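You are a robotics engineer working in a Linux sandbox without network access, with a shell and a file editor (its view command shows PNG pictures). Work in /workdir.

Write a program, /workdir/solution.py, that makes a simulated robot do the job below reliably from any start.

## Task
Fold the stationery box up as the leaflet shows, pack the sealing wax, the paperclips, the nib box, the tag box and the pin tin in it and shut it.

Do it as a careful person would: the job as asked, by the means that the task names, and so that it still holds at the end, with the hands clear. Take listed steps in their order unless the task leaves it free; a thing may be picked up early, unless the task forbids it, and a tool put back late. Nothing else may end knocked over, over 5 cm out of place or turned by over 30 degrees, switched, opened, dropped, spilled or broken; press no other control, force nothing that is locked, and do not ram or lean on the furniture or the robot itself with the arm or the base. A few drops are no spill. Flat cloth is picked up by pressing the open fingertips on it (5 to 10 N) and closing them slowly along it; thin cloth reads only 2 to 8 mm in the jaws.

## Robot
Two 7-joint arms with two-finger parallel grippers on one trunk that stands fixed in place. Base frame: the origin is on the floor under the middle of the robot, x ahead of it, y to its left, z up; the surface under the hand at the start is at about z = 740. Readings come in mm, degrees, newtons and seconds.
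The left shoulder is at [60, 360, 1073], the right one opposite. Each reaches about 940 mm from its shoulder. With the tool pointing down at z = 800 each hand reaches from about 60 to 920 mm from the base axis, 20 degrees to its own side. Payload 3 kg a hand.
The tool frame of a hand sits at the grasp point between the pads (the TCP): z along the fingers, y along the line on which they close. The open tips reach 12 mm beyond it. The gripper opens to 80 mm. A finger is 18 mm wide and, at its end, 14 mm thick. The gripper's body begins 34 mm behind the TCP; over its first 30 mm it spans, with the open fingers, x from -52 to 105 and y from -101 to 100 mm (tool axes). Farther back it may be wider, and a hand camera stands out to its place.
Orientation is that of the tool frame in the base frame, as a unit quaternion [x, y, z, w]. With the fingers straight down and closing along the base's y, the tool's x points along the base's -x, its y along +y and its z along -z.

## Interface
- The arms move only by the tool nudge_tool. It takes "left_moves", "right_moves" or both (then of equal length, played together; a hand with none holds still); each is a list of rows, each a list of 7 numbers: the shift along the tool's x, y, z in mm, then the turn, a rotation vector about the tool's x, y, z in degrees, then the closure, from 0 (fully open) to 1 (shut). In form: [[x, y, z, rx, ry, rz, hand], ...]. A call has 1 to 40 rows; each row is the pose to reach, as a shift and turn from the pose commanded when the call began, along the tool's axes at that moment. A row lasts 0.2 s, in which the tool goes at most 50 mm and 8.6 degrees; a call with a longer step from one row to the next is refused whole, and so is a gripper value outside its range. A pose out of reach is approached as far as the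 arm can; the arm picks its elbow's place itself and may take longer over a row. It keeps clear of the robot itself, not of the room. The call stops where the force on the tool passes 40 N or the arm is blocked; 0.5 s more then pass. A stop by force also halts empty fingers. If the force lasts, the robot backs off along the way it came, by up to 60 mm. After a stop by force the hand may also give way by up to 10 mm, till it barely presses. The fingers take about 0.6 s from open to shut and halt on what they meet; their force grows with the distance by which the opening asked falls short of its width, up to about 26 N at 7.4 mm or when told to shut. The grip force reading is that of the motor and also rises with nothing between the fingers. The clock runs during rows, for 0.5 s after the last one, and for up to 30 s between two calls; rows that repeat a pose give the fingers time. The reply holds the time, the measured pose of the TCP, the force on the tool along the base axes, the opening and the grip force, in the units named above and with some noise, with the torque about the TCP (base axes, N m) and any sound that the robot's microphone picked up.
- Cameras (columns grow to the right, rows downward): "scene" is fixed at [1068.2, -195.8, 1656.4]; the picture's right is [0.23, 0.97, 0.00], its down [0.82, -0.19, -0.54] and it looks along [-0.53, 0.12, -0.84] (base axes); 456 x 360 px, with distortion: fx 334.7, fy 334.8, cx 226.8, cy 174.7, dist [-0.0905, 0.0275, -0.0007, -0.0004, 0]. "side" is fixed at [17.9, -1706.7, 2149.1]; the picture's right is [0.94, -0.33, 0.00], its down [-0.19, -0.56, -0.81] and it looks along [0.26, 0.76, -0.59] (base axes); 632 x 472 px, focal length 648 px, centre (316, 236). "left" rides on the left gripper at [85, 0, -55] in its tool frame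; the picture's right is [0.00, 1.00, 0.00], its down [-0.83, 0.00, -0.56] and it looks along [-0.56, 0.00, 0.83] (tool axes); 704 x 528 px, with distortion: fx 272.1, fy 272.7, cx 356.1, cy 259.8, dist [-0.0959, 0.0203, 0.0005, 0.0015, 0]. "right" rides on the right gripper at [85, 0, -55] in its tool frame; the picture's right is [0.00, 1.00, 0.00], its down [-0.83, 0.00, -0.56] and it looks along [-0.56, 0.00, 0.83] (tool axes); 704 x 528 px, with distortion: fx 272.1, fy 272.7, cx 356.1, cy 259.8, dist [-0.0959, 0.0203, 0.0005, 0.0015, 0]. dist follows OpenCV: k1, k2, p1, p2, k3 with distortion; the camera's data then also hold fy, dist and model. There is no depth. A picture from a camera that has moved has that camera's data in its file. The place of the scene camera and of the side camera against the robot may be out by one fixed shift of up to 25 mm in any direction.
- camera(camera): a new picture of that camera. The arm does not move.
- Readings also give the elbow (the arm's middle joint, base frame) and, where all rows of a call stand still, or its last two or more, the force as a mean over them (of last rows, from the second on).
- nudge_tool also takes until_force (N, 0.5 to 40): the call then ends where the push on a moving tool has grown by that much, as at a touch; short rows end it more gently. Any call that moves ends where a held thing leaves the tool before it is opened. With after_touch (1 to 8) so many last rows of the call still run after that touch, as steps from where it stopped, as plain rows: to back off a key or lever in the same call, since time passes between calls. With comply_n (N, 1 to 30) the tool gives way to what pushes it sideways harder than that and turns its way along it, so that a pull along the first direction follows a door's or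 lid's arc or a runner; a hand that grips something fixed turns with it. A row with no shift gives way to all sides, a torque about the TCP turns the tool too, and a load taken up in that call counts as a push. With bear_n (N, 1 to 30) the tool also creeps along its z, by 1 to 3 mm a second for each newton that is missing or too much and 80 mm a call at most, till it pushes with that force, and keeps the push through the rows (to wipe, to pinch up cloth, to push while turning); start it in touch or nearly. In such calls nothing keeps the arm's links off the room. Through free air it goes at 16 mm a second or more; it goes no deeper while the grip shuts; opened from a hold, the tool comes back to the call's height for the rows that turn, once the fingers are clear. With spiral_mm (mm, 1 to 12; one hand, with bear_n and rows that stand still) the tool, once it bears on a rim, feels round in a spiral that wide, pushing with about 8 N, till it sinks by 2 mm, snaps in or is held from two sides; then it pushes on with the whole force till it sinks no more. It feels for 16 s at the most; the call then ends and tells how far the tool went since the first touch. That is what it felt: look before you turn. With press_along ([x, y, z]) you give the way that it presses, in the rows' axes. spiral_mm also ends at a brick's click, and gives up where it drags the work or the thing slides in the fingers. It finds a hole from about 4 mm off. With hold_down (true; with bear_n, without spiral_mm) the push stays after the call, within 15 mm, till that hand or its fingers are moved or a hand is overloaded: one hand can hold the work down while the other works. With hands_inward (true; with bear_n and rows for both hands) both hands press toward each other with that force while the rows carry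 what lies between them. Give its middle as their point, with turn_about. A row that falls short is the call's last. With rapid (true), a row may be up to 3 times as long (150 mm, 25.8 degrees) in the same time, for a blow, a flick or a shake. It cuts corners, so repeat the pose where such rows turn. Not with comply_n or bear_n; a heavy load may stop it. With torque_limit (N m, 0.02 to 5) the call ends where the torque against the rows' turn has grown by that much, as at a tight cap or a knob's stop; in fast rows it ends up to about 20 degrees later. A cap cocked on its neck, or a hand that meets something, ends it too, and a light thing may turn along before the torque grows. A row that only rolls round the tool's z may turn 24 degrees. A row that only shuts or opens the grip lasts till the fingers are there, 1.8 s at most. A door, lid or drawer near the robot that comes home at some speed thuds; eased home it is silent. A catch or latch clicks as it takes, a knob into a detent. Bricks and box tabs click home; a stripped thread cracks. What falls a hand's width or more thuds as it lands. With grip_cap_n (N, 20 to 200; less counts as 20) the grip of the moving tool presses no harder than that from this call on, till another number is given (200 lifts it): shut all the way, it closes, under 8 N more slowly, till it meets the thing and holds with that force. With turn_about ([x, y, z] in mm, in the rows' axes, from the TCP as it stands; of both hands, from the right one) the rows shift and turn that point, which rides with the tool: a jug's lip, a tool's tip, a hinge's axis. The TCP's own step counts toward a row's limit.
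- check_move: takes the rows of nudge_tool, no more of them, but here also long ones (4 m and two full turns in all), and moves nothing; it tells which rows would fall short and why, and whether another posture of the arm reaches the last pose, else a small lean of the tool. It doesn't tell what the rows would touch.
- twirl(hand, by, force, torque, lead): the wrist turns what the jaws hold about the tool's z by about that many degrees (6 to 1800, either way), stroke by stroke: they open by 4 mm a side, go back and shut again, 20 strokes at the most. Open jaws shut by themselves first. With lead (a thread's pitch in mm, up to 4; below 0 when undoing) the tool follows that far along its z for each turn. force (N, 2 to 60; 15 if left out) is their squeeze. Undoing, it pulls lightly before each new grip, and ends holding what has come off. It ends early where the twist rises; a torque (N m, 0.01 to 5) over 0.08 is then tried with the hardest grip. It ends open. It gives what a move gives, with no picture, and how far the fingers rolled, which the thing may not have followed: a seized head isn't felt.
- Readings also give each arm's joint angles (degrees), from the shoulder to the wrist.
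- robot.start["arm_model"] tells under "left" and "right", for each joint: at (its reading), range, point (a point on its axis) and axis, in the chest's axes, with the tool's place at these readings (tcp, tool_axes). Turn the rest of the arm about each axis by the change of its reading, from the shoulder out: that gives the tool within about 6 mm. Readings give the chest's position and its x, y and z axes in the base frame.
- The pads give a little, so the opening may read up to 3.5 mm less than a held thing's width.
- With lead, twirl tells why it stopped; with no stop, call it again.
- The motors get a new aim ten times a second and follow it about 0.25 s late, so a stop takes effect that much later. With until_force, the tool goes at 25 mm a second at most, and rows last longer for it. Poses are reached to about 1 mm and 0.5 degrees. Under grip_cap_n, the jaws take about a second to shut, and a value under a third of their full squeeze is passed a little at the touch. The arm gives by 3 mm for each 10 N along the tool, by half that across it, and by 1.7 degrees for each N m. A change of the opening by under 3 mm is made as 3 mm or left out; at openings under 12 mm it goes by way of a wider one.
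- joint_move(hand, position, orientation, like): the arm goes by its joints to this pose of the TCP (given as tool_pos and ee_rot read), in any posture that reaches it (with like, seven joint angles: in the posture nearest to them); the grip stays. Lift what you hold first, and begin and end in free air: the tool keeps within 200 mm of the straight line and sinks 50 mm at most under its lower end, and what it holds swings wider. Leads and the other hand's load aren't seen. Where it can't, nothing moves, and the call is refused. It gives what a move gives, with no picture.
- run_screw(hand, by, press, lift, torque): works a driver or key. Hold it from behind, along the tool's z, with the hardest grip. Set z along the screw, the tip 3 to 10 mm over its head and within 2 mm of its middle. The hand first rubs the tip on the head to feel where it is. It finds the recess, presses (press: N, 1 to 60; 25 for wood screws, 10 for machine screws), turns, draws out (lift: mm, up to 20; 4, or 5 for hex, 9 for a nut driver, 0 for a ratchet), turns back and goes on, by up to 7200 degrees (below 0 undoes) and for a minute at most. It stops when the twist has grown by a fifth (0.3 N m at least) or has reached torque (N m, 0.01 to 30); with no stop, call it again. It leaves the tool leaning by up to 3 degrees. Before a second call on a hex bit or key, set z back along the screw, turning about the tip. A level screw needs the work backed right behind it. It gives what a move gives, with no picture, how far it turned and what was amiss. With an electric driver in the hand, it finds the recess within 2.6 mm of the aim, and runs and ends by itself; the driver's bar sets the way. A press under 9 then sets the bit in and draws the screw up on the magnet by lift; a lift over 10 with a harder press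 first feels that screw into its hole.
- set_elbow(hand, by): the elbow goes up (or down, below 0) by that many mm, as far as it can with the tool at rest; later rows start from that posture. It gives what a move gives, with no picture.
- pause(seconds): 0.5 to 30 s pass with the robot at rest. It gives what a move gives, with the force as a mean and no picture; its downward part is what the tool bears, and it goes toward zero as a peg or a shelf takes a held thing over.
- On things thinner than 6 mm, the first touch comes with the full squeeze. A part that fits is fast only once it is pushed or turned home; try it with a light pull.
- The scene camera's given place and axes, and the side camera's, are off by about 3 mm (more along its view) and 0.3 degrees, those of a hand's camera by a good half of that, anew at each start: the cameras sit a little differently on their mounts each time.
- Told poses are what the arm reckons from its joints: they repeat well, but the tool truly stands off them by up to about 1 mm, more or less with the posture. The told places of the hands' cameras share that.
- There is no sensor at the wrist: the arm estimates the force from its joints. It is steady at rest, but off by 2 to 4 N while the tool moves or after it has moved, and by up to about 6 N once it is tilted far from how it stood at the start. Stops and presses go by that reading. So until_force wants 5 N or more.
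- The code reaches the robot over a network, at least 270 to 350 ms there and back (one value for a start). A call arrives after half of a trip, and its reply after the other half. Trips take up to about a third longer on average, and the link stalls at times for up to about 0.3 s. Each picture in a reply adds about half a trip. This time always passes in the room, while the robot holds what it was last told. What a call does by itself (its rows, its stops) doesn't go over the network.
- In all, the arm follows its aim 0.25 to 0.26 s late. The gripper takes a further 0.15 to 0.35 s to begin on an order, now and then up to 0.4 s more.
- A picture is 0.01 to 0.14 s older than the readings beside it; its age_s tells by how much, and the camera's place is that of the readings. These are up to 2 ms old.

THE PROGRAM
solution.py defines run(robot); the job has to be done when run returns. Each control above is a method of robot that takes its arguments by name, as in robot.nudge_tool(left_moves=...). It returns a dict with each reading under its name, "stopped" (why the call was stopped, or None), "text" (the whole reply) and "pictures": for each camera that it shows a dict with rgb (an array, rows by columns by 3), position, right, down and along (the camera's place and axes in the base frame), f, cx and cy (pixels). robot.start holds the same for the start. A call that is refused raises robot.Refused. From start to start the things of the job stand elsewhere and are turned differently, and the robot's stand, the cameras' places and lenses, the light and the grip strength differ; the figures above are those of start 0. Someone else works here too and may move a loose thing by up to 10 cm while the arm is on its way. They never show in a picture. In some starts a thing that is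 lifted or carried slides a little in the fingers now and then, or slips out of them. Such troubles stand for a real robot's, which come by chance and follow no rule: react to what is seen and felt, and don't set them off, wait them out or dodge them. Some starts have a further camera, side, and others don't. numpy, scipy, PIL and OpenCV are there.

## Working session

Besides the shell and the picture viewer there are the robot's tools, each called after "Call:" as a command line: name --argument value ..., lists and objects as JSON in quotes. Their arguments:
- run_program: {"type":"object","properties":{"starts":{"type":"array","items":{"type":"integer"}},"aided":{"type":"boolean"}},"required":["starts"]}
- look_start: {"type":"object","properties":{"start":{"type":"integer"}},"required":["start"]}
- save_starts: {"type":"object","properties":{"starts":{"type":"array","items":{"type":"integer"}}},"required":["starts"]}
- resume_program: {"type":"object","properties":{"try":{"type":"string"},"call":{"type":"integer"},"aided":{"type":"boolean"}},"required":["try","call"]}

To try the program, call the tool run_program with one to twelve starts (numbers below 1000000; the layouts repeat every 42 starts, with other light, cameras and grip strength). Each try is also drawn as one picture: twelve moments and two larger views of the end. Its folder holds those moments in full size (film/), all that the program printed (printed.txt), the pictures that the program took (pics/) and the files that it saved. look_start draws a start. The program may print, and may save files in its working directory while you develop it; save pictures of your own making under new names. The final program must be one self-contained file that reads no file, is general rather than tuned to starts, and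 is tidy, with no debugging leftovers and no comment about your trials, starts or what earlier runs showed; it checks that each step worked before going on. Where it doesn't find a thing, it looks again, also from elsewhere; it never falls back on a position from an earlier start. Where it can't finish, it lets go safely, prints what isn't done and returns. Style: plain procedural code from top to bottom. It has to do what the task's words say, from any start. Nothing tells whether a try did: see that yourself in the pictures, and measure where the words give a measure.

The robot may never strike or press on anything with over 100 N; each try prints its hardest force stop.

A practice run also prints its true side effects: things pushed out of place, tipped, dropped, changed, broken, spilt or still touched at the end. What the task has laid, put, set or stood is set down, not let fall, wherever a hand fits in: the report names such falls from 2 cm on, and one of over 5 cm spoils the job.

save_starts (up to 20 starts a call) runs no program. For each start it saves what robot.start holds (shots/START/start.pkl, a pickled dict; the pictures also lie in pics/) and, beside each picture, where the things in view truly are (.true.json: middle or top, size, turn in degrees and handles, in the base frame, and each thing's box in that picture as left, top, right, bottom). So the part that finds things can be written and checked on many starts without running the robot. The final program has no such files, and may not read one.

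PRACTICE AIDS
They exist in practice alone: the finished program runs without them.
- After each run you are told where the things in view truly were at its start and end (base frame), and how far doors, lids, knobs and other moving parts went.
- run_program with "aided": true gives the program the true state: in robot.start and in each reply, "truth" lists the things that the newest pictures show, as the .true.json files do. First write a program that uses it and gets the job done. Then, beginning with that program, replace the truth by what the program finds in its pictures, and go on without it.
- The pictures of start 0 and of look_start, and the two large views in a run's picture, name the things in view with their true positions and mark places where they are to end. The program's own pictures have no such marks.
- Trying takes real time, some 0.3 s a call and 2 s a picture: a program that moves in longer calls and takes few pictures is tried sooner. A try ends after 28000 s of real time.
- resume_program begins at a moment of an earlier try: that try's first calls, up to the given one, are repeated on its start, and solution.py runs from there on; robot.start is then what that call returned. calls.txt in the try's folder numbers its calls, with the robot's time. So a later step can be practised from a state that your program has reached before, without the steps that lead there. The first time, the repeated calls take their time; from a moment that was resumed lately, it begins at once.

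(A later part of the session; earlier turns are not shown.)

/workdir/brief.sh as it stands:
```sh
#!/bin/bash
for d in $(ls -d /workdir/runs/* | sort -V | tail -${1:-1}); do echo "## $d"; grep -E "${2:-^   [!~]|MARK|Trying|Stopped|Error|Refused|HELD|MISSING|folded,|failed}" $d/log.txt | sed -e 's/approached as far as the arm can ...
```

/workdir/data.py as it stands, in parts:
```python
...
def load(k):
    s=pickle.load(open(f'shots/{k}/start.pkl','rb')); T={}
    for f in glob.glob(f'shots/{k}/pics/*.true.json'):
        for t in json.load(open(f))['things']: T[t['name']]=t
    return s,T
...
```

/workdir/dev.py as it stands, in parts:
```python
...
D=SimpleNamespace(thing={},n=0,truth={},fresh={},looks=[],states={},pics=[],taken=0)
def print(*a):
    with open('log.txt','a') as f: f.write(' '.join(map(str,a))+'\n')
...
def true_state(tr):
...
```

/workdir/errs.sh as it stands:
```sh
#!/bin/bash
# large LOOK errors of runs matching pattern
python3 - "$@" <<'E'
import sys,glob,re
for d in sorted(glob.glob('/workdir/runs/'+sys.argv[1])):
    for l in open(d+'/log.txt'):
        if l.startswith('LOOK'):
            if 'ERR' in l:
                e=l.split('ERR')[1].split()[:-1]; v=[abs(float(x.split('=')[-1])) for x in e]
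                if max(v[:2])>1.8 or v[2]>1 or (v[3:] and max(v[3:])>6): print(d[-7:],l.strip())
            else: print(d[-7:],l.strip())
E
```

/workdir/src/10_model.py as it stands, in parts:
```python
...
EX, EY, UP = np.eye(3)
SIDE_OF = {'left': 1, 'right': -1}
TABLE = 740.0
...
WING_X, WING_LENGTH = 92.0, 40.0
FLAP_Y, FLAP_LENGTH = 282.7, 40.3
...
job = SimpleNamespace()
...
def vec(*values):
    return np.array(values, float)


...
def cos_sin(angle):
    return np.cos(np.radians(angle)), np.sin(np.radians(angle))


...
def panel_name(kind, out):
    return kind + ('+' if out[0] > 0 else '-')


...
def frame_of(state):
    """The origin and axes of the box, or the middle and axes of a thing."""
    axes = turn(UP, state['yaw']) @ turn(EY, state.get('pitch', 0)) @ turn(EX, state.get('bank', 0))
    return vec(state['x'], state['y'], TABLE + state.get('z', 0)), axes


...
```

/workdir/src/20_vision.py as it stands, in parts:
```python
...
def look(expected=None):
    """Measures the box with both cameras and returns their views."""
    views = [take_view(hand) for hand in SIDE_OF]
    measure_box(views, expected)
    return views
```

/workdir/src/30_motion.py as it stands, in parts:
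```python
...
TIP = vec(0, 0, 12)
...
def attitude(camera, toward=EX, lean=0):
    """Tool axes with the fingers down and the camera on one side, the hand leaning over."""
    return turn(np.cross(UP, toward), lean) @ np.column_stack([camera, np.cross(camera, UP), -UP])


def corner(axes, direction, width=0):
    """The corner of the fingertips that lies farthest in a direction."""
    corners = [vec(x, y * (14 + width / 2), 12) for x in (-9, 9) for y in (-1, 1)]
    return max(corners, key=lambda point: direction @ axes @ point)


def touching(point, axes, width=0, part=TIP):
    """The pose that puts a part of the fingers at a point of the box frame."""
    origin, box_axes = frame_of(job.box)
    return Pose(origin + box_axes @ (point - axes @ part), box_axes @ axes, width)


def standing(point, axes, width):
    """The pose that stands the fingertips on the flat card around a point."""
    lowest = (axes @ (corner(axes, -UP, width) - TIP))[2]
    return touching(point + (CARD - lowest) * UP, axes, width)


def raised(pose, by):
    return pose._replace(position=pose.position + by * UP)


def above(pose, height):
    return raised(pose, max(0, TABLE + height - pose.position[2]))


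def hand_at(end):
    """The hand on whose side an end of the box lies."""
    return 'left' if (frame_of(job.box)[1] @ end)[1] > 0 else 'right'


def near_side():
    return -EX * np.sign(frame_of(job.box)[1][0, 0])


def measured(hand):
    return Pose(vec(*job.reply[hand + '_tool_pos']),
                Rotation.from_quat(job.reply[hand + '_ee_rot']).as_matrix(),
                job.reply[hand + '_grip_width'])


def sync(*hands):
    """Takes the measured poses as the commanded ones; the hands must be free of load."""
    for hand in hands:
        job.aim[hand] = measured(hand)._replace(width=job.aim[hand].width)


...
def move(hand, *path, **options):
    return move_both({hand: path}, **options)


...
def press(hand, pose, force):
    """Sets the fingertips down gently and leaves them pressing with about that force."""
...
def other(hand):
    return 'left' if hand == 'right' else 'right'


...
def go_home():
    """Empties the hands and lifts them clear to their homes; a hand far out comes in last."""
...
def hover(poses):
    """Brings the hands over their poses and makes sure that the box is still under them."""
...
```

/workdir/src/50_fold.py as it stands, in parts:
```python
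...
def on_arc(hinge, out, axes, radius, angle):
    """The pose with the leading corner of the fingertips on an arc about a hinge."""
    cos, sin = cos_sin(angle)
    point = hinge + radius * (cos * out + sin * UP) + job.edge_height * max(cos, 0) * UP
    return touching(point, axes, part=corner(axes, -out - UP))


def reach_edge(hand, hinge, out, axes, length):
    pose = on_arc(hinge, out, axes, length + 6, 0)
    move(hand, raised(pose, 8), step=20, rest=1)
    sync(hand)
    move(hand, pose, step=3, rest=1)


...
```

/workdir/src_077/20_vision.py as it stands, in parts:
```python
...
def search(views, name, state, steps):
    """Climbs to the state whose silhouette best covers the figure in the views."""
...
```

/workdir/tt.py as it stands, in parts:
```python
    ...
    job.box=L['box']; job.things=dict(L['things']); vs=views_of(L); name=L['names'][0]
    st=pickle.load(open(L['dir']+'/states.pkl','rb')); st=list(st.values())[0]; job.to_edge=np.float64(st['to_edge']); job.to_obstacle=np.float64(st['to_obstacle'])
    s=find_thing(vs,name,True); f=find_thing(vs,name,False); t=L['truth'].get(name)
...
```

```bash
cd /workdir; ./brief.sh 4 '^   [!~]|^DO|Trying|Stopped|Error|MISSING|failed|folded,' | cut -c1-130; ./errs.sh '085*'
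```

```text
## /workdir/runs/085_start6
DO 10 put_aside right sealing wax [221.0 386.3 9.0]
DO 27 put_aside right pin tin [124.0 397.8 10.0]
THINGS 44 sealing wax MISSING; pin tin [123.4 461.3 10.0] yaw159 tilt0 err[-0.6 0.8 0.0 0.0] 0.2s
   ! 216 ['stopped in row 1 (left hand): the held thing left the tool
Trying again: stopped in row 1 (left hand): the held thing left the tool
DO 223 put_aside right sealing wax [55.0 411.6 9.0]
   ! 250 ['stopped in row 2 (left hand): the force on the tool passed its limit at 40 N (the readings are from after the stop)
Trying again: stopped in row 2 (left hand): the force on the tool passed its limit at 40 N (the readings are from after the stop)
DO 257 put_aside right sealing wax [59.2 396.9 9.0]
DO 274 put_aside right pin tin [-63.2 354.6 10.0]
   ! 301 ['stopped in row 3 (left hand): the force on the tool passed its limit at 47 N (the readings are from after the stop)
Trying again: stopped in row 3 (left hand): the force on the tool passed its limit at 47 N (the readings are from after the stop)
DO 308 put_aside right sealing wax [61.1 400.7 9.0]
DO 325 put_aside right pin tin [-74.4 367.7 10.0]
   ! 352 ['stopped in row 3 (left hand): the force on the tool passed its limit at 54 N (the readings are from after the stop)
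Trying again: stopped in row 3 (left hand): the force on the tool passed its limit at 54 N (the readings are from after the stop)
DO 359 put_aside right sealing wax [53.9 401.7 9.0]
DO 376 put_aside right pin tin [-75.4 368.3 10.0]
THINGS 393 sealing wax MISSING; pin tin [-73.0 399.0 10.0] yaw172 tilt0 err[-0.6 0.2 0.0 0.0] 0.2s
   ! 403 ['stopped in row 3 (left hand): the force on the tool passed its limit at 54 N (the readings are from after the stop)
Trying again: stopped in row 3 (left hand): the force on the tool passed its limit at 54 N (the readings are from after the stop)
Stopped, because the front panel does not stay folded. Not done: folding the box, packing it, shutting it.

## /workdir/runs/085_start7
DO 10 put_aside right sealing wax [136.9 -346.1 9.0]
DO 27 put_aside right paperclips [-28.7 -314.7 10.0]
   ~ 30 paperclips free [617.0 -126.0 10.0 0.0] was [651.0 -172.0 10.0 0.0]
Trying again: the paperclips has moved.
   ~ 32 paperclips free [599.0 -102.0 10.0 0.0] was [617.0 -126.0 10.0 0.0]
DO 35 put_aside right pin tin [132.6 -236.3 10.0]
DO 52 put_aside right paperclips [-87.2 -249.9 10.0]
THINGS 101 pin tin MISSING 0.3s
THINGS 122 pin tin MISSING 0.3s
THINGS 166 pin tin MISSING 0.4s
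THINGS 240 pin tin MISSING 0.4s
THINGS 270 pin tin MISSING 0.3s
   ! 327 ['heard: click, click']
THINGS 354 pin tin MISSING 0.3s
THINGS 436 pin tin MISSING 0.3s
DO 447 pack left tag box [-71.8 574.4 9.0]
DO 465 pack right pin tin [134.0 -351.7 10.0]
DO 483 pack right sealing wax [139.8 -257.5 9.0]
DO 501 pack left nib box [-79.1 691.8 9.0]
DO 519 pack right paperclips [-51.1 -357.1 10.0]
The box is folded, packed and shut.

## /workdir/runs/085_start8
DO 10 put_aside right sealing wax [37.4 -345.2 9.0]
DO 27 put_aside right paperclips [-56.0 -263.3 10.0]
DO 44 put_aside right pin tin [-177.5 -235.2 10.0]
   ! 213 ['stopped in row 1 (right hand): the held thing left the tool
Trying again: stopped in row 1 (right hand): the held thing left the tool
   ! 230 ['stopped in row 2 (right hand): the force on the tool passed its limit at 43 N (the readings are from after the stop)
Trying again: stopped in row 2 (right hand): the force on the tool passed its limit at 43 N (the readings are from after the stop)
   ! 247 ['stopped in row 3 (right hand): the force on the tool passed its limit at 49 N (the readings are from after the stop)
Trying again: stopped in row 3 (right hand): the force on the tool passed its limit at 49 N (the readings are from after the stop)
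   ! 264 ['stopped in row 3 (right hand): the force on the tool passed its limit at 48 N (the readings are from after the stop)
Trying again: stopped in row 3 (right hand): the force on the tool passed its limit at 48 N (the readings are from after the stop)
   ! 287 ['heard: click, click']
DO 385 pack left tag box [9.3 476.7 9.0]
   ! 394 ['heard: thud', 'stopped in row 14 (left hand): the held thing left the tool
Trying again: stopped in row 14 (left hand): the held thing left the tool
DO 399 pack left tag box [16.0 398.2 9.0]
DO 417 pack right pin tin [-107.7 -337.8 10.0]
   ~ 420 pin tin free [478.0 -402.0 10.0 0.0] was [480.0 -331.0 10.0 0.0]
Trying again: the pin tin has moved.
DO 425 pack right pin tin [-108.6 -409.9 10.0]
DO 443 pack right sealing wax [157.5 -301.7 9.0]
DO 461 pack left nib box [-40.0 549.0 9.0]
DO 479 pack right paperclips [79.2 -343.4 10.0]
The box is folded, packed and shut.

## /workdir/runs/085_start9
DO 10 put_aside right paperclips [-58.8 482.8 10.0]
DO 27 put_aside right sealing wax [47.2 460.3 9.0]
   ! 211 ['heard: click, click']
DO 347 pack left tag box [-107.6 -438.1 9.0]
DO 365 pack right pin tin [-112.2 422.8 10.0]
DO 383 pack right sealing wax [-11.2 429.7 9.0]
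DO 401 pack left nib box [115.1 -375.9 9.0]
DO 419 pack right paperclips [-149.9 333.4 10.0]
The box is folded, packed and shut.

_start6 LOOK 223 633.1 55.3 180.8 front=51 roll=73 inner=86 ERR -0.5 0.9 -0.2 front=0 roll=16 inner=48 0.9s
_start6 LOOK 257 635.5 25.3 180.9 front=39 roll=39 inner=57 ERR -0.7 0.5 -0.1 front=-0 roll=-17 inner=19 0.7s
_start6 LOOK 410 640.6 -55.0 180.7 front=46 roll=101 inner=98 ERR -0.5 7.4 -0.1 roll=44 inner=60 1.4s
_start7 LOOK 213 634.3 -69.9 1.7 side-=-60 ERR 0.1 2.7 -0.4 side-=-73 0.6s
_start8 LOOK 220 578.3 -59.3 -1.2 front=51 roll=70 inner=95 ERR -1.0 -0.6 -0.2 front=1 roll=14 inner=58 0.8s
_start8 LOOK 237 580.1 -33.0 -1.1 front=41 roll=21 inner=70 ERR -1.1 -0.3 -0.1 front=2 roll=-36 inner=38 0.8s
_start8 LOOK 254 583.5 -17.8 -0.7 front=50 roll=49 inner=43 ERR -1.2 -0.0 0.3 front=0 roll=-9 inner=11 0.8s
_start8 LOOK 271 587.5 1.2 -0.5 front=49 roll=42 inner=44 ERR -0.8 -0.2 -0.1 front=-0 roll=-18 inner=21 1.1s
_start9 LOOK 77 530.7 72.2 -176.5 side-=14 ERR -0.7 2.0 -0.2 side-=0 0.6s
_start9 LOOK 122 543.2 72.3 -179.6 side+=53 ERR -0.2 0.5 -0.1 side+=32 0.5s
_start9 LOOK 261 547.2 70.8 -179.2 wing+=91 ERR -2.0 1.0 -0.2 wing+=-2 0.5s
_start9 LOOK 284 547.1 70.9 -179.1 flap=16 ERR -2.1 0.7 -0.1 flap=13 0.5s
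_start9 LOOK 307 547.2 71.4 -179.0 flap=78 ERR -2.0 0.6 0.0 flap=-1 0.5s
_start9 LOOK 332 546.3 71.0 -179.1 back=30 lid=18 ERR -1.9 1.3 -0.1 lid=11 0.6s
_start9 LOOK 454 547.8 70.8 -179.5 back=78 lid=70 ERR 0.4 0.6 -0.0 back=-12 lid=-1 0.8s
_start9 LOOK 466 546.0 71.7 -179.5 back=86 lid=90 ERR -2.2 1.0 -0.5 lid=-2 0.6s
```

```bash
cd /workdir && awk '/^MARK 20[0-9]/,/^MARK 257/' runs/085_start6/log.txt | grep -v "pick>\|put_aside\|let_go\|look_down" | cut -c1-190; echo; awk '/^MARK 19[0-9]/,/^MARK 220/' runs/085_start8/log.txt | cut -c1-190;  awk '/^MARK 271/,/^MARK 292/' runs/085_start8/log.txt | cut -c1-190
```

```text
MARK 205 466s fold [7 8 1] [14  1  0]
  206 472s lock_inner_wall>hover |l [0.9 -139.8 112.3] F[ 1 -2 -1] w60 |r [0.1 105.2 88.7] F[2 0 1] w29 | 
LOOK 208 632.2 68.7 180.9 ERR -0.8 -1.3 0.2 0.2s
  209 475s lock_inner_wall>press |r [-0.7 104.4 9.2] F[1 0 1] w29 | 
  210 478s lock_inner_wall>press |r [-0.4 104.0 5.7] F[ 4  0 14] w29 | 
  211 480s fold>lock_inner_wall |l [0.2 -138.8 86.8] F[ 2  0 -1] w60 | 
  212 484s fold>lock_inner_wall |l [0.4 -76.5 53.1] F[ 1 -1  1] w60 | fe+=89 front=86 roll=77 inner=18
  213 485s fold>lock_inner_wall |l [0.3 -72.0 42.8] F[1 1 4] w55 | fe-=90 roll=86 inner=23
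  214 487s fold>lock_inner_wall |l [0.6 -70.1 31.3] F[0 1 4] w44 | front=88 roll=97 inner=28
  215 488s fold>lock_inner_wall |l [0.3 -70.0 20.8] F[3 2 4] w32 | inner=46
  216 490s fold>lock_inner_wall |l [0.2 -74.0 19.4] F[ 1 -1  2] w19 | roll=90 inner=72
   ! 216 ['stopped in row 1 (left hand): the held thing left the tool; the commanded pose is now the measured one']
  217 492s lock_inner_wall>wait |l [0.2 -74.1 19.5] F[ 2 -2  2] w19 |r [-0.5 104.0 6.0] F[0 1 1] w29 | 
  218 494s lock_inner_wall>set_width |l [-0.3 -73.7 18.6] F[ 2 -1 -1] w80 g0 | fe-=89 fe+=87 front=59 roll=62 inner=40
  219 496s fold>lock_inner_wall |l [-0.6 -54.2 28.7] F[ 1 -1 -1] w80 | 633.3 60.3 -178.9 tilt=2 front=62 roll=56 inner=38 back=2
Trying again: stopped in row 1 (left hand): the held thing left the tool; the commanded pose is now the measured one.
  220 502s look_from_home>go_home |l [89.0 -159.5 253.2] F[ 0 -1 -1] w80 |r [96.3 297.7 259.2] F[-1 -3 -1] w80 | 633.6 54.4 -179.1 front=50
  221 503s look_from_home>go_home |l [89.1 -159.5 253.3] F[ 0 -1 -1] w80 |r [96.3 297.6 259.0] F[-1 -3 -1] w80 | 
LOOK 223 633.1 55.3 180.8 front=51 roll=73 inner=86 ERR -0.5 0.9 -0.2 front=0 roll=16 inner=48 0.9s
MARK 223 503s fold [10  6  0] [12  3  1]
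   = 231 sealing wax held [-0.8 -0.7 6.9 0.0]
   = 235 sealing wax free [585.0 -374.0 9.0 0.0]
THINGS 240 sealing wax [55.3 428.5 9.0] yaw114 tilt0 err[-1.5 0.1 0.0 0.0] 0.1s
SEEN 240 sealing wax [55.3 428.5 9.0] yaw114 tilt0 err[-1.5 0.1 0.0 0.0] 0.7s
MARK 240 540s down [10  5  0] [12 -9  2]
  241 546s lock_inner_wall>hover |l [-0.1 -138.1 113.1] F[3 1 0] w60 |r [0.2 105.1 89.1] F[ 1  0 -1] w29 | back=-0
LOOK 243 632.9 53.2 180.8 ERR -0.8 -1.1 -0.3 0.2s
  244 549s lock_inner_wall>press |r [0.0 104.5 9.0] F[-1 -1  1] w29 | 
  245 552s lock_inner_wall>press |r [-0.2 104.1 5.8] F[ 7 -1 16] w29 | 
  246 554s fold>lock_inner_wall |l [0.8 -139.7 86.5] F[ 1  0 -2] w60 | 
  247 558s fold>lock_inner_wall |l [0.9 -77.5 52.3] F[1 0 0] w60 | 
  248 559s fold>lock_inner_wall |l [0.2 -75.2 45.9] F[ 5 -7  8] w56 | front=46 roll=76 inner=42
  249 561s fold>lock_inner_wall |l [-0.5 -75.5 44.1] F[ 12 -14  28] w48 | fe-=93 fe+=90 roll=95 inner=22
  250 562s fold>lock_inner_wall |l [-2.0 -76.2 45.4] F[ 3 -4  5] w40 | 636.0 48.7 -179.3 fe-=89 fe+=86 roll=78 inner=40
   ! 250 ['stopped in row 2 (left hand): the force on the tool passed its limit at 40 N (the readings are from after the stop); the commanded pose is now the measured one']
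  251 564s lock_inner_wall>wait |l [-2.1 -76.1 44.5] F[ 0 -2  1] w47 |r [-1.7 105.2 5.9] F[ 1 -1  3] w29 | front=43 roll=75 inner=44
  252 566s lock_inner_wall>set_width |l [-1.5 -75.6 43.6] F[-1 -1 -1] w80 g0 | front=41 roll=56 inner=38
  253 568s fold>lock_inner_wall |l [-0.9 -56.3 30.5] F[ 1 -6  4] w80 | 636.0 26.7 -179.3 front=28 roll=75
Trying again: stopped in row 2 (left hand): the force on the tool passed its limit at 40 N (the readings are from after the stop); the commanded pose is now the measured one.
  254 573s look_from_home>go_home |l [90.3 -178.1 250.9] F[ 1  0 -1] w80 |r [96.1 282.8 258.2] F[ 0 -3  0] w80 | 636.2 24.8 -179.0 front=39 roll=56
  255 574s look_from_home>go_home |l [90.3 -178.1 250.9] F[ 1  0 -1] w80 |r [96.0 282.7 258.2] F[ 0 -3  0] w80 | 
LOOK 257 635.5 25.3 180.9 front=39 roll=39 inner=57 ERR -0.7 0.5 -0.1 front=-0 roll=-17 inner=19 0.7s
MARK 257 574s fold [11  4  0] [13  2  0]

MARK 271 621s fold [6 9 0] [7 8 1]
  272 628s lock_inner_wall>hover |l [0.4 105.3 88.5] F[0 1 1] w30 |r [0.1 -139.8 114.0] F[-2  1 -1] w60 | 
LOOK 274 587.5 0.7 -0.5 ERR -0.9 -0.7 -0.2 0.2s
  275 632s lock_inner_wall>press |l [-0.9 104.8 9.6] F[0 0 2] w30 | 
  276 634s lock_inner_wall>press |l [0.7 104.9 5.3] F[-4  1 15] w30 | 
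  277 636s fold>lock_inner_wall |r [-0.8 -139.2 86.1] F[ 0  0 -1] w60 | 
  278 640s fold>lock_inner_wall |r [-0.3 -76.6 52.4] F[-2 -1  0] w60 | fe-=88 fe+=88 front=77 roll=76 inner=28
  279 642s fold>lock_inner_wall |r [-0.5 -73.0 41.5] F[0 0 2] w55 | front=80 roll=80 inner=37
  280 644s fold>lock_inner_wall |r [0.2 -70.3 31.3] F[-1  1  4] w45 | front=84 roll=73 inner=58
  281 645s fold>lock_inner_wall |r [-0.6 -71.0 18.8] F[-1  2  2] w32 | front=88 roll=96 inner=52
  282 646s fold>lock_inner_wall |r [-0.5 -72.9 16.1] F[-3  1  4] w23 | inner=62
  283 649s fold>lock_inner_wall |r [-0.5 -73.8 16.3] F[0 5 3] w20 | roll=88 inner=75
  284 653s fold>lock_inner_wall |r [-0.4 -76.5 16.7] F[-1  3  4] w13 | fe-=90 fe+=90 roll=72 inner=102
  285 657s fold>lock_inner_wall |r [-0.3 -77.2 16.9] F[-2 -3  4] w13 | front=90 roll=69 inner=104
  286 662s fold>lock_inner_wall |r [-0.2 -76.8 16.5] F[1 3 4] w12 | inner=110
  287 666s fold>lock_inner_wall |r [-0.0 -78.2 16.0] F[-1 -6  4] w10 | roll=81 inner=100
   ! 287 ['heard: click, click']
  288 669s lock_inner_wall>set_width |r [-0.2 -78.2 16.1] F[ 0 -1  0] w28 g0 | inner=98
  289 674s look_from_home>go_home |l [-47.9 229.4 253.2] F[ 1 -1 -2] w80 |r [-45.1 -230.5 252.7] F[-1  1  0] w80 | 
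  290 675s look_from_home>go_home |l [-48.0 229.3 253.1] F[ 1 -1 -2] w80 |r [-45.2 -230.4 252.8] F[-1  1  0] w80 | 
LOOK 292 587.8 0.8 -0.6 front=90 roll=80 inner=99 ERR -0.9 0.1 -0.2 front=0 roll=-1 inner=1 0.8s
MARK 292 675s fold [ 4 10  1] [12  3  0]
```

```bash
cd /workdir && cat > lifts.py <<'E'
import sys,glob,re
for d in sorted(glob.glob('/workdir/runs/'+sys.argv[1])):
    L=[l for l in open(d+'/log.txt') if re.match(r'  \d',l)]; o=[]
    for i,l in enumerate(L):
        if 'lift_edge>reach_edge' in L[i-1] and '>lift_edge' in l:
            g=lambda l:re.search(r'\[(\S+) (\S+) (\S+)\] F\[ *(\S+) +(\S+) +(\S+)\].*\|(.*)',l)
            a,b=g(l),g(L[i+1]); F=lambda m:max(abs(int(m[4])),abs(int(m[5])))
            o.append(f"z{a[3]} F{F(a)}>{F(b)} {' '.join(w for w in b[7].split() if '=' in w)}")
    print(d[-8:],' | '.join(o))
E
python3 lifts.py '08[25]*'; awk '/^MARK 261/,/^MARK 307/' runs/085_start9/log.txt | cut -c1-150 | head -24
```

```text
2_start2 z6.8 F14>7 side-=37 | z4.8 F10>8 side+=30 | z3.3 F2>2  | z3.5 F13>0  | z3.4 F17>1  | z3.7 F13>3 
2_start5 z5.6 F14>9 side+=36 | z4.5 F10>5 side-=30 | z3.2 F14>6 roll=45 inner=15 | z5.6 F12>6 wing+=36 | z4.6 F11>8 wing-=27 | z3.2 F14>12 flap=33
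2_start8 z6.2 F12>8 side+=37 | z4.6 F10>2 side-=6 | z3.2 F14>6 roll=44 inner=15 | z6.5 F14>10 wing+=37 | z4.3 F8>6 wing-=28 | z4.5 F7>4 wing-=42 | z3.2 F13>11 flap=34
2_start9 z5.5 F13>8 side-=36 | z4.4 F32>1  | z3.6 F35>2  | z4.5 F12>8 side+=30 | z3.1 F16>2  | z3.4 F16>8 front=6 roll=41 inner=15 | z3.6 F11>9 wing-=33 | z4.5 F15>9 wing+=28 | z3.0 F16>12 flap=37
5_start6 z7.0 F10>4 side-=36 | z4.7 F7>1 side+=8 | z4.7 F11>5 roll=45 inner=15
5_start7 z7.2 F14>8 side+=37 | z4.8 F9>1  | z5.3 F10>6 side-=34 | z4.6 F13>4 roll=48 inner=15 | z6.6 F13>9 wing+=37 | z5.7 F9>2 wing-=8 | z4.4 F17>12 flap=36
5_start8 z7.3 F10>6 side+=37 | z5.5 F11>2 side-=8 | z4.4 F13>7 front=2 roll=45 inner=15 | z6.6 F13>9 wing+=35 | z5.3 F10>1 wing-=5 | z4.4 F12>9 flap=36
5_start9 z7.0 F12>8 side-=37 | z5.1 F9>1 side+=7 | z5.7 F7>3 side+=44 | z4.4 F14>6 front=2 roll=43 inner=15 | z5.7 F10>8 wing-=36 | z5.7 F9>2 wing+=5 | z5.3 F18>1  | z5.4 F16>2 flap=10
MARK 261 638s fold [ 0 15  1] [11  4  1]
  262 644s fold_up>hover |l [1.2 154.5 87.4] F[ 1 -2  1] w80 |r [-13.1 338.7 88.7] F[ 0  0 -1] | 
LOOK 264 549.7 70.7 -179.5 ERR 1.0 0.8 -0.1 0.2s
  265 648s fold_up>press |l [0.4 155.3 9.7] F[ 1 -2  1] w80 | 
  266 651s fold_up>press |l [0.0 156.1 4.9] F[ 6 -5 21] w80 | 
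  267 653s fold_up>press |l [0.1 156.2 4.9] F[ 7 -6 23] w80 | 
  268 655s lift_edge>reach_edge |r [-13.5 337.9 12.6] F[0 1 0] | 
  269 657s lift_edge>reach_edge |r [-13.2 338.0 4.4] F[1 1 0] | 
  270 659s fold_up>lift_edge |r [-13.4 331.2 5.3] F[ 0 18  2] | 
  271 662s fold_up>lift_edge |r [-13.4 317.0 27.2] F[ 0  1 -1] | 
  272 663s fold_up>lift_edge |r [-13.0 334.9 34.0] F[ 0  1 -1] | 
LOOK 274 550.5 71.4 -179.3 flap=3 ERR 1.2 1.5 -0.5 flap=1 0.4s
  275 666s fold_up>reach_edge |r [-13.3 338.0 12.4] F[0 0 0] | 
  276 668s fold_up>reach_edge |r [-12.9 337.7 5.0] F[ 0  1 -1] | 
  277 670s fold_flap>fold_up |r [-13.4 331.6 6.3] F[-2 12 -1] | flap=2
  278 676s fold_flap>fold_up |r [-12.5 269.0 27.4] F[1 0 0] | flap=3
  279 682s fold_up>wait |l [0.5 155.8 5.1] F[ 6 -6 23] w80 |r [-12.6 269.3 27.5] F[ 1  1 -1] | 
  280 684s fold_flap>fold_up |r [-13.1 334.1 34.6] F[ 1  0 -1] | 
  281 689s look_from_home>go_home |l [9.4 -159.5 251.3] F[-1  0  0] w80 |r [14.3 302.0 252.6] F[1 1 0] w80 | 
  282 690s look_from_home>go_home |l [9.4 -159.5 251.4] F[-1  0  0] w80 |r [14.3 302.1 252.6] F[1 1 0] w80 | 
LOOK 284 547.1 70.9 -179.1 flap=16 ERR -2.1 0.7 -0.1 flap=13 0.5s
MARK 284 690s fold [-1 16  2] [ 5 10  1]
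  285 697s fold_up>hover |l [-1.1 154.5 87.3] F[ 0 -1  2] w80 |r [-12.8 337.9 88.7] F[ 1  1 -1] | 
LOOK 287 549.9 70.7 -179.2 ERR 1.2 0.4 -0.1 0.2s
```

```bash
cd /workdir && cat > m_tip.py <<'E'
def main():
    hand=hand_at(-EY); P=vec(0,-260,0)
    move(hand,above(touching(P,attitude(-EY)),60))
    for lean,dirs in ((0,[0]),(20,[0,20,40,55,70,80,90,100,125,140,180,235,270,305]),(8,[0,55,90])):
        for d in dirs:
            A0=attitude(-EY); toward=A0@vec(*cos_sin(d),0); axes=attitude(-EY,toward,lean)
            pose=touching(P,axes,part=corner(axes,-UP))
            move(hand,raised(job.aim[hand],6),raised(pose,5),step=8)
            move(hand,raised(pose,-4),step=2,rest=1)
            p=measured(hand); print('RES',lean,d,f"{(p.position+p.axes@TIP)[2]-TABLE:.2f}",[round(v,4) for v in -p.axes[2]],job.reply[hand+'_force'])
    go_home()
E
./build.py main=m_tip.py from=082_start2:194
```

```text
(no output)
```

Call:
resume_program --try "082_start2" --call 194

```text
start 2: the program ran to its end; ended at 514 s after 41 calls; force stops 0; side effects: none; picture: runs/086_start2/film.png
truly, at the start (base frame, mm): stationery box middle [592.0, 225.0, 741.0], turned 150.0 degrees; sealing wax middle [477.0, -208.0, 749.0], turned -53.0 degrees; stationery box inside top [592.0, 223.0, 743.0], turned 150.0 degrees; paperclips middle [641.0, -162.0, 750.0], turned 13.0 degrees; nib box middle [470.0, 564.0, 749.0], turned 7.0 degrees; tag box middle [613.0, 489.0, 749.0], turned -143.0 degrees; pin tin middle [534.0, -334.0, 750.0], turned -13.0 degrees; stationery box right front ear middle [542.0, 378.0, 741.0], turned to -0.0 degrees (shut 90.0, open 0.0); stationery box inner wall middle [672.0, 363.0, 741.0], turned to 0.0 degrees (shut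 90.0, open 0.0); stationery box right side middle [488.0, 285.0, 741.0], turned to 0.0 degrees (shut 90.0, open 0.0); stationery box wall top middle [659.0, 340.0, 741.0], turned to -0.0 degrees (shut 90.0, open 0.0); stationery box front wall middle [645.0, 317.0, 741.0], turned to -0.0 degrees (shut 90.0, open 0.0); stationery box lid flap middle [441.0, -37.0, 741.0], turned to 0.0 degrees (shut 90.0, open 0.0); stationery box lid middle [489.0, 46.0, 741.0], turned to 0.0 degrees (shut 90.0, open 0.0); stationery box right lid wing middle [392.0, 99.0, 741.0], turned to 0.0 degrees (shut 90.0, open 0.0); stationery box right back ear middle [435.0, 194.0, 741.0], turned to 0.0 degrees (shut 90.0, open 0.0)
truly, at the end (base frame, mm): stationery box middle [562.0, 72.0, 742.0], turned 179.0 degrees; sealing wax middle [440.0, -380.0, 749.0], turned -50.0 degrees; stationery box inside top [562.0, 70.0, 743.0], turned 179.0 degrees; paperclips middle [710.0, -271.0, 750.0], turned 13.0 degrees; nib box middle [470.0, 564.0, 749.0], turned 7.0 degrees; tag box middle [613.0, 489.0, 749.0], turned -143.0 degrees; pin tin middle [534.0, -334.0, 750.0], turned -13.0 degrees; stationery box right front ear middle [492.0, 154.0, 770.0], turned to 86.9 degrees (shut 90.0, open 0.0); stationery box lid flap middle [555.0, -230.0, 742.0], turned to 0.0 degrees (shut 90.0, open 0.0); stationery box inner wall middle [566.0, 232.0, 742.0], turned to 0.1 degrees (shut 90.0, open 0.0); stationery box left front ear middle [636.0, 151.0, 770.0], turned to 85.8 degrees (shut 90.0, open 0.0); stationery box wall top middle [565.0, 205.0, 742.0], turned to -0.1 degrees (shut 90.0, open 0.0); stationery box front wall middle [565.0, 178.0, 742.0], turned to 0.0 degrees (shut 90.0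, open 0.0); stationery box lid middle [557.0, -134.0, 741.0], turned to 0.0 degrees (shut 90.0, open 0.0); stationery box right lid wing middle [447.0, -135.0, 742.0], turned to 0.0 degrees (shut 90.0, open 0.0); stationery box right side middle [461.0, 75.0, 765.0], turned to 79.5 degrees (shut 90.0, open 0.0)
truly, parts that move: stationery box right front ear turns from 90 (shut) to 0 (open) degrees: -0 at the start, -0 to 86.9 on the way, 86.9 at the end; stationery box inner wall turns from 90 (shut) to 0 (open) degrees: 0 at the start, 0 to 0.1 on the way, 0.1 at the end; stationery box right side turns from 90 (shut) to 0 (open) degrees: 0 at the start, 0 to 79.5 on the way, 79.5 at the end; stationery box wall top turns from 90 (shut) to 0 (open) degrees: -0 at the start, -0.1 to -0 on the way, -0.1 at the end; stationery box front wall turns from 90 (shut) to 0 (open) degrees: -0 at the start, -0 to -0 on the way, 0 at the end; stationery box lid flap turns from 90 (shut) to 0 (open) degrees: 0 at the start, 0 to 0 on the way, 0 at the end; stationery box lid turns from 90 (shut) to 0 (open) degrees: 0 at the start, 0 to 0 on the way, 0 at the end; stationery box right lid wing turns from 90 (shut) to 0 (open) degrees: 0 at the start, 0 to 0 on the way, 0 at the end
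```

```bash
cd /workdir; ./brief.sh 1 '^   [!~]|^RES|Trying|Stopped|Error|MISSING' | sed 's/np.float64//g'
```

```text
## /workdir/runs/086_start2
RES 0 0 0.70 [(-0.0), (-0.0), (1.0)] [-5.1, -0.7, 9.7]
RES 20 0 3.30 [(0.3372), (-0.0041), (0.9414)] [-3.0, -2.6, 10.2]
RES 20 20 4.80 [(0.3191), (0.1104), (0.9413)] [-3.6, -0.8, 6.1]
RES 20 40 5.60 [(0.2577), (0.2157), (0.9418)] [-2.9, -0.8, 7.2]
RES 20 55 5.90 [(0.1888), (0.2779), (0.9419)] [-3.1, -2.4, 7.0]
RES 20 70 5.50 [(0.1112), (0.3178), (0.9416)] [-2.3, -1.5, 7.0]
RES 20 80 5.40 [(0.0524), (0.3326), (0.9416)] [-4.1, -1.6, 8.2]
RES 20 90 5.23 [(-0.0025), (0.3441), (0.9389)] [-3.6, -1.2, 9.5]
RES 20 100 5.30 [(-0.0592), (0.331), (0.9418)] [-4.2, -1.5, 9.8]
RES 20 125 6.13 [(-0.1985), (0.2795), (0.9394)] [-4.0, -2.2, 9.8]
RES 20 140 5.61 [(-0.2624), (0.2146), (0.9408)] [-3.3, 0.8, 12.2]
RES 20 180 3.43 [(-0.3425), (-0.0009), (0.9395)] [-2.8, -0.1, 10.3]
RES 20 235 6.03 [(-0.1975), (-0.2821), (0.9388)] [-1.2, -0.5, 9.3]
RES 20 270 5.04 [(-0.0059), (-0.3466), (0.938)] [0.5, -0.7, 9.1]
RES 20 305 5.91 [(0.1907), (-0.2793), (0.9411)] [-0.9, -1.0, 9.4]
RES 8 0 1.60 [(0.1312), (-0.0002), (0.9913)] [-3.3, 1.1, 9.3]
RES 8 55 2.30 [(0.0731), (0.1051), (0.9918)] [-4.0, -0.9, 10.2]
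RES 8 90 2.11 [(-0.0012), (0.1327), (0.9912)] [-5.4, 0.4, 11.8]
```

```bash
cd /workdir
cat > m_edge.py <<'E'
def main():
    job.edge_height=0; n=near_side()
    for tag,hand,hinge,out,axes,length,stance,keys in (
        ('inner',hand_at(-EY),-131*EY,-EY,attitude(-EY,n,16),51.5,(50*EY,attitude(EY,EY,12),80),('front','roll','inner')),
        ('flap',hand_at(EY),FLAP_Y*EY,EY,attitude(EY,n,15),FLAP_LENGTH,(155*EY,attitude(-EY,-EY,12),80),('flap',)),
        ('wing',hand_at(EY),WING_X*n+254*EY,n,attitude(n,EY,18),WING_LENGTH,(-20*n+120*EY,attitude(-n),80),(panel_name('wing',n),))):
        holder=other(hand)
        hover({holder: standing(*stance), hand: on_arc(hinge,out,axes,length, 0)})
        press(holder, standing(*stance), 24)
        push=lambda:job.reply[hand+'_force']@(frame_of(job.box)[1]@out)
        for dz in (0,1,1.7):
            for pre in (4.5,7,9.5):
                h=hinge+dz*UP
                try:
                    reach_edge(hand,h,out,axes,length); f0=push(); b0=sum(true_state(D.truth).get(k,-99) for k in keys)
                    move(hand, on_arc(h - pre * out, out, axes, length, 0), step=3, rest=1)
                    p=measured(hand); z=(p.position+p.axes@corner(p.axes,-UP))[2]-TABLE; f=push()-f0
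                    move(hand, *(on_arc(h - pre * out, out, axes, length, a) for a in (4.5,9)), step=6, rest=1)
                    st=true_state(D.truth); print('RES',tag,dz,pre,f"z={z:.1f} F={f:.0f}>{push()-f0:.0f} bend {b0:.1f}>{sum(st.get(k,-99) for k in keys):.1f}")
                    tap=lambda z:raised(on_arc(hinge,out,axes,length-22,0),z)
                    move(hand, on_arc(h, out, axes, length + 5, 9),raised(on_arc(h, out, axes, length + 5, 9),8),tap(14),tap(6), step=12)
                    move(hand,tap(1),tap(1),tap(9),step=3)
                except Trouble as e:
                    print('RES',tag,dz,pre,e); move(hand,raised(job.aim[hand],20)); sync(holder); move(holder,raised(job.aim[holder],20)); look(); press(holder, standing(*stance), 24)
            look()
        go_home()
E
./build.py main=m_edge.py from=082_start2:194
```

```text
(no output)
```

Call:
resume_program --try "082_start2" --call 194 --aided true

```text
start 2: the program ran to its end; ended at 822 s after 205 calls; force stops 0; side effects: none; picture: runs/087_start2/film.png
truly, at the start (base frame, mm): stationery box middle [592.0, 225.0, 741.0], turned 150.0 degrees; sealing wax middle [477.0, -208.0, 749.0], turned -53.0 degrees; stationery box inside top [592.0, 223.0, 743.0], turned 150.0 degrees; paperclips middle [641.0, -162.0, 750.0], turned 13.0 degrees; nib box middle [470.0, 564.0, 749.0], turned 7.0 degrees; tag box middle [613.0, 489.0, 749.0], turned -143.0 degrees; pin tin middle [534.0, -334.0, 750.0], turned -13.0 degrees; stationery box right front ear middle [542.0, 378.0, 741.0], turned to -0.0 degrees (shut 90.0, open 0.0); stationery box inner wall middle [672.0, 363.0, 741.0], turned to 0.0 degrees (shut 90.0, open 0.0); stationery box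 right side middle [488.0, 285.0, 741.0], turned to 0.0 degrees (shut 90.0, open 0.0); stationery box wall top middle [659.0, 340.0, 741.0], turned to -0.0 degrees (shut 90.0, open 0.0); stationery box front wall middle [645.0, 317.0, 741.0], turned to -0.0 degrees (shut 90.0, open 0.0); stationery box lid flap middle [441.0, -37.0, 741.0], turned to 0.0 degrees (shut 90.0, open 0.0); stationery box lid middle [489.0, 46.0, 741.0], turned to 0.0 degrees (shut 90.0, open 0.0); stationery box right lid wing middle [392.0, 99.0, 741.0], turned to 0.0 degrees (shut 90.0, open 0.0); stationery box right back ear middle [435.0, 194.0, 741.0], turned to 0.0 degrees (shut 90.0, open 0.0)
truly, at the end (base frame, mm): stationery box middle [564.0, 71.0, 742.0], turned -178.0 degrees; sealing wax middle [440.0, -380.0, 749.0], turned -50.0 degrees; stationery box inside top [564.0, 69.0, 743.0], turned -178.0 degrees; paperclips middle [710.0, -271.0, 750.0], turned 13.0 degrees; nib box middle [470.0, 564.0, 749.0], turned 7.0 degrees; tag box middle [613.0, 489.0, 749.0], turned -143.0 degrees; pin tin middle [534.0, -334.0, 750.0], turned -13.0 degrees; stationery box right front ear middle [489.0, 148.0, 770.0], turned to 86.7 degrees (shut 90.0, open 0.0); stationery box left front ear middle [633.0, 154.0, 770.0], turned to 85.6 degrees (shut 90.0, open 0.0); stationery box inner wall middle [558.0, 231.0, 742.0], turned to 0.0 degrees (shut 90.0, open 0.0); stationery box wall top middle [559.0, 204.0, 742.0], turned to -0.0 degrees (shut 90.0, open 0.0); stationery box lid flap middle [575.0, -231.0, 742.0], turned to 0.0 degrees (shut 90.0, open 0.0); stationery box front wall middle [560.0, 177.0, 742.0], turned to 0.0 degrees (shut 90.0, open 0.0); stationery box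 lid middle [572.0, -135.0, 741.0], turned to 0.0 degrees (shut 90.0, open 0.0); stationery box right lid wing middle [462.0, -142.0, 742.0], turned to 0.0 degrees (shut 90.0, open 0.0); stationery box right side middle [463.0, 67.0, 765.0], turned to 79.5 degrees (shut 90.0, open 0.0)
truly, parts that move: stationery box right front ear turns from 90 (shut) to 0 (open) degrees: -0 at the start, -0 to 86.9 on the way, 86.7 at the end; stationery box inner wall turns from 90 (shut) to 0 (open) degrees: 0 at the start, 0 to 4.2 on the way, 0 at the end; stationery box right side turns from 90 (shut) to 0 (open) degrees: 0 at the start, 0 to 79.5 on the way, 79.5 at the end; stationery box wall top turns from 90 (shut) to 0 (open) degrees: -0 at the start, -0.1 to 4.3 on the way, -0 at the end; stationery box front wall turns from 90 (shut) to 0 (open) degrees: -0 at the start, -0 to 2.7 on the way, 0 at the end; stationery box lid flap turns from 90 (shut) to 0 (open) degrees: 0 at the start, 0 to 8.8 on the way, 0 at the end; stationery box lid turns from 90 (shut) to 0 (open) degrees: 0 at the start, 0 to 0 on the way, 0 at the end; stationery box right lid wing turns from 90 (shut) to 0 (open) degrees: 0 at the start, 0 to 7.4 on the way, 0 at the end
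```

```bash
cd /workdir; ./brief.sh 1 '^   [!~]|^RES|Trying|Stopped|Error|MISSING'
```

```text
## /workdir/runs/087_start2
RES inner 0 4.5 z=0.4 F=12>10 bend 0.0>6.0
RES inner 0 7 z=0.6 F=15>13 bend 0.0>6.5
RES inner 0 9.5 z=0.3 F=19>16 bend 0.0>6.9
RES inner 1 4.5 z=1.0 F=11>10 bend 0.0>6.4
RES inner 1 7 z=0.7 F=14>13 bend 0.0>6.9
RES inner 1 9.5 z=1.3 F=17>17 bend 0.0>8.2
RES inner 1.7 4.5 z=1.3 F=8>7 bend 0.0>6.5
RES inner 1.7 7 z=0.8 F=14>12 bend 0.0>8.0
RES inner 1.7 9.5 z=1.4 F=18>14 bend 0.0>9.1
RES flap 0 4.5 z=0.6 F=12>14 bend 0.0>5.4
RES flap 0 7 z=0.6 F=14>13 bend 0.0>5.2
RES flap 0 9.5 z=0.5 F=18>15 bend 0.0>6.6
RES flap 1 4.5 z=0.8 F=8>9 bend 0.0>7.2
RES flap 1 7 z=1.2 F=13>12 bend 0.0>7.7
RES flap 1 9.5 z=1.1 F=20>17 bend 0.0>8.8
RES flap 1.7 4.5 z=1.2 F=8>7 bend 0.0>7.7
RES flap 1.7 7 z=1.9 F=10>11 bend 0.0>7.6
RES flap 1.7 9.5 z=1.8 F=17>16 bend 0.0>7.8
   ! 339 ['the right forearm leant on something, up to 4 N']
RES wing 0 4.5 z=0.8 F=9>5 bend 0.1>5.9
RES wing 0 7 z=0.9 F=9>6 bend 0.0>6.0
RES wing 0 9.5 z=0.7 F=14>7 bend 0.0>5.3
RES wing 1 4.5 z=0.9 F=10>7 bend 0.0>6.6
RES wing 1 7 z=1.6 F=15>11 bend 0.0>6.2
RES wing 1 9.5 z=0.7 F=15>11 bend 0.0>6.3
RES wing 1.7 4.5 z=1.3 F=11>8 bend 0.0>6.7
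RES wing 1.7 7 z=1.5 F=14>11 bend 0.0>6.8
RES wing 1.7 9.5 z=1.6 F=14>11 bend 0.0>7.4
```

```bash
cd /workdir && grep -B6 -A4 "! 339" runs/087_start2/log.txt | cut -c1-170; grep -l "leant" runs/*/log.txt; grep -h "leant" runs/07[7-9]*/log.txt runs/08*/log.txt; ls runs/087_start2/film; python3 -c "
import pickle;s=pickle.load(open('shots/0/start.pkl','rb'));print(s['arm_model']['left'])"
```

```text
LOOK 334 565.5 71.6 -180.8 ERR 0.3 -0.0 0.1 0.2s
  335 700s main>press |l [-20.2 120.1 7.1] F[ 0  2 -2] w80 | 
  336 703s main>press |l [-20.5 120.2 3.2] F[ 5 -4 19] w80 | 
  337 704s main>press |l [-20.6 120.3 3.2] F[ 6 -5 23] w80 | 
  338 707s main>reach_edge |r [147.5 240.4 13.3] F[-2  0  2] | 
  339 709s main>reach_edge |r [147.4 241.1 5.1] F[-1  0  4] | 
   ! 339 ['the right forearm leant on something, up to 4 N']
  340 711s run>main |r [139.9 241.1 5.2] F[8 2 6] | 566.2 71.1 179.3
  341 712s run>main |r [137.6 241.9 9.2] F[ 4  3 -1] | wing+=6
RES wing 0 4.5 z=0.8 F=9>5 bend 0.1>5.9
  342 715s run>main |r [119.0 240.7 9.9] F[-1  1  0] | wing+=0
runs/061_start0/log.txt
runs/077_start38/log.txt
runs/087_start2/log.txt
   ! 256 ['the right forearm leant on something, up to 8 N']
   ! 257 ['the right forearm leant on something, up to 9 N']
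   ! 258 ['the right forearm leant on something, up to 9 N']
   ! 339 ['the right forearm leant on something, up to 4 N']
00_433s.png
01_457s.png
02_482s.png
03_537s.png
04_566s.png
05_596s.png
06_629s.png
07_662s.png
08_700s.png
09_780s.png
10_821s.png
11_822s.png
{'at': [19.77, 0.38, 4.77, 125.73, 0.1, 53.93, 24.6], 'range': [[-164.0, 164.0], [-99.0, 99.0], [-164.0, 164.0], [6.0, 174.0], [-164.0, 164.0], [-33.0, 179.0], [-209.0, 119.0]], 'point': [[60.0, 360.0, 0.0], [60.0, 360.0, 0.0], [62.0, 359.3, 316.0], [137.0, 325.0, 315.4], [463.4, 175.9, 155.7], [463.4, 175.9, 155.7], [543.3, 139.3, 48.7]], 'axis': [[0.0, 0.0, -1.0], [0.3383, 0.941, 0.0], [-0.0063, 0.0023, -1.0], [0.4153, 0.9097, -0.0006], [-0.7347, 0.3358, 0.5894], [0.4143, 0.9101, -0.002], [0.0016, 0.0015, 1.0]], 'slides': [False, False, False, False, False, False, False], 'tcp': [543.2, 139.1, -51.3], 'tool_axes': [[-1.0, -0.0021, 0.0016], [-0.0021, 1.0, -0.0015], [-0.0016, -0.0015, -1.0]]}
```

View /workdir/runs/087_start2/film/09_780s.png

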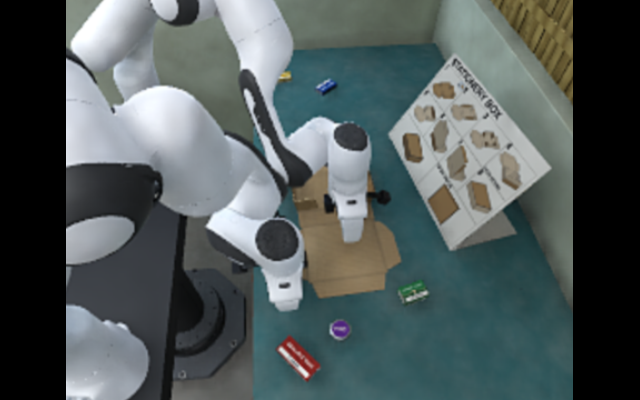

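```bash
cd /workdir && cat > m_arm.py <<'E'
def main():
    job.edge_height=0; n=near_side(); hand=hand_at(EY); holder=other(hand)
    def J(t): print('RES',t,[job.reply[h+'_joint angles'] for h in SIDE_OF],[job.reply[h+'_elbow'] for h in SIDE_OF])
    stance=(-20*n+120*EY,attitude(-n),80)
    at=lambda lean,s:raised(on_arc(WING_X*n+(254-s)*EY,n,attitude(n,EY,lean),WING_LENGTH+6,0),8)
    hover({holder: standing(*stance), hand: at(18,0)})
    move(holder,raised(standing(*stance),6))
    for lean,elbow in ((18,0),(24,0),(18,-40)):
        move(hand,at(lean,0),step=20)
        if elbow:
            for h in SIDE_OF: job.reply=job.robot.set_elbow(hand=h,by=elbow)
        J((lean,elbow))
        for s in range(0,50,7):
            try: move(hand,at(lean,s),step=2)
            except Trouble as e: print('RES',s,e); break
            if 'leant' in job.reply['text']: J(('touch',s)); break
    move(hand,at(24,0),step=20)
    go_home(); J('home')
E
./build.py main=m_arm.py from=082_start2:194
```

```text
(no output)
```

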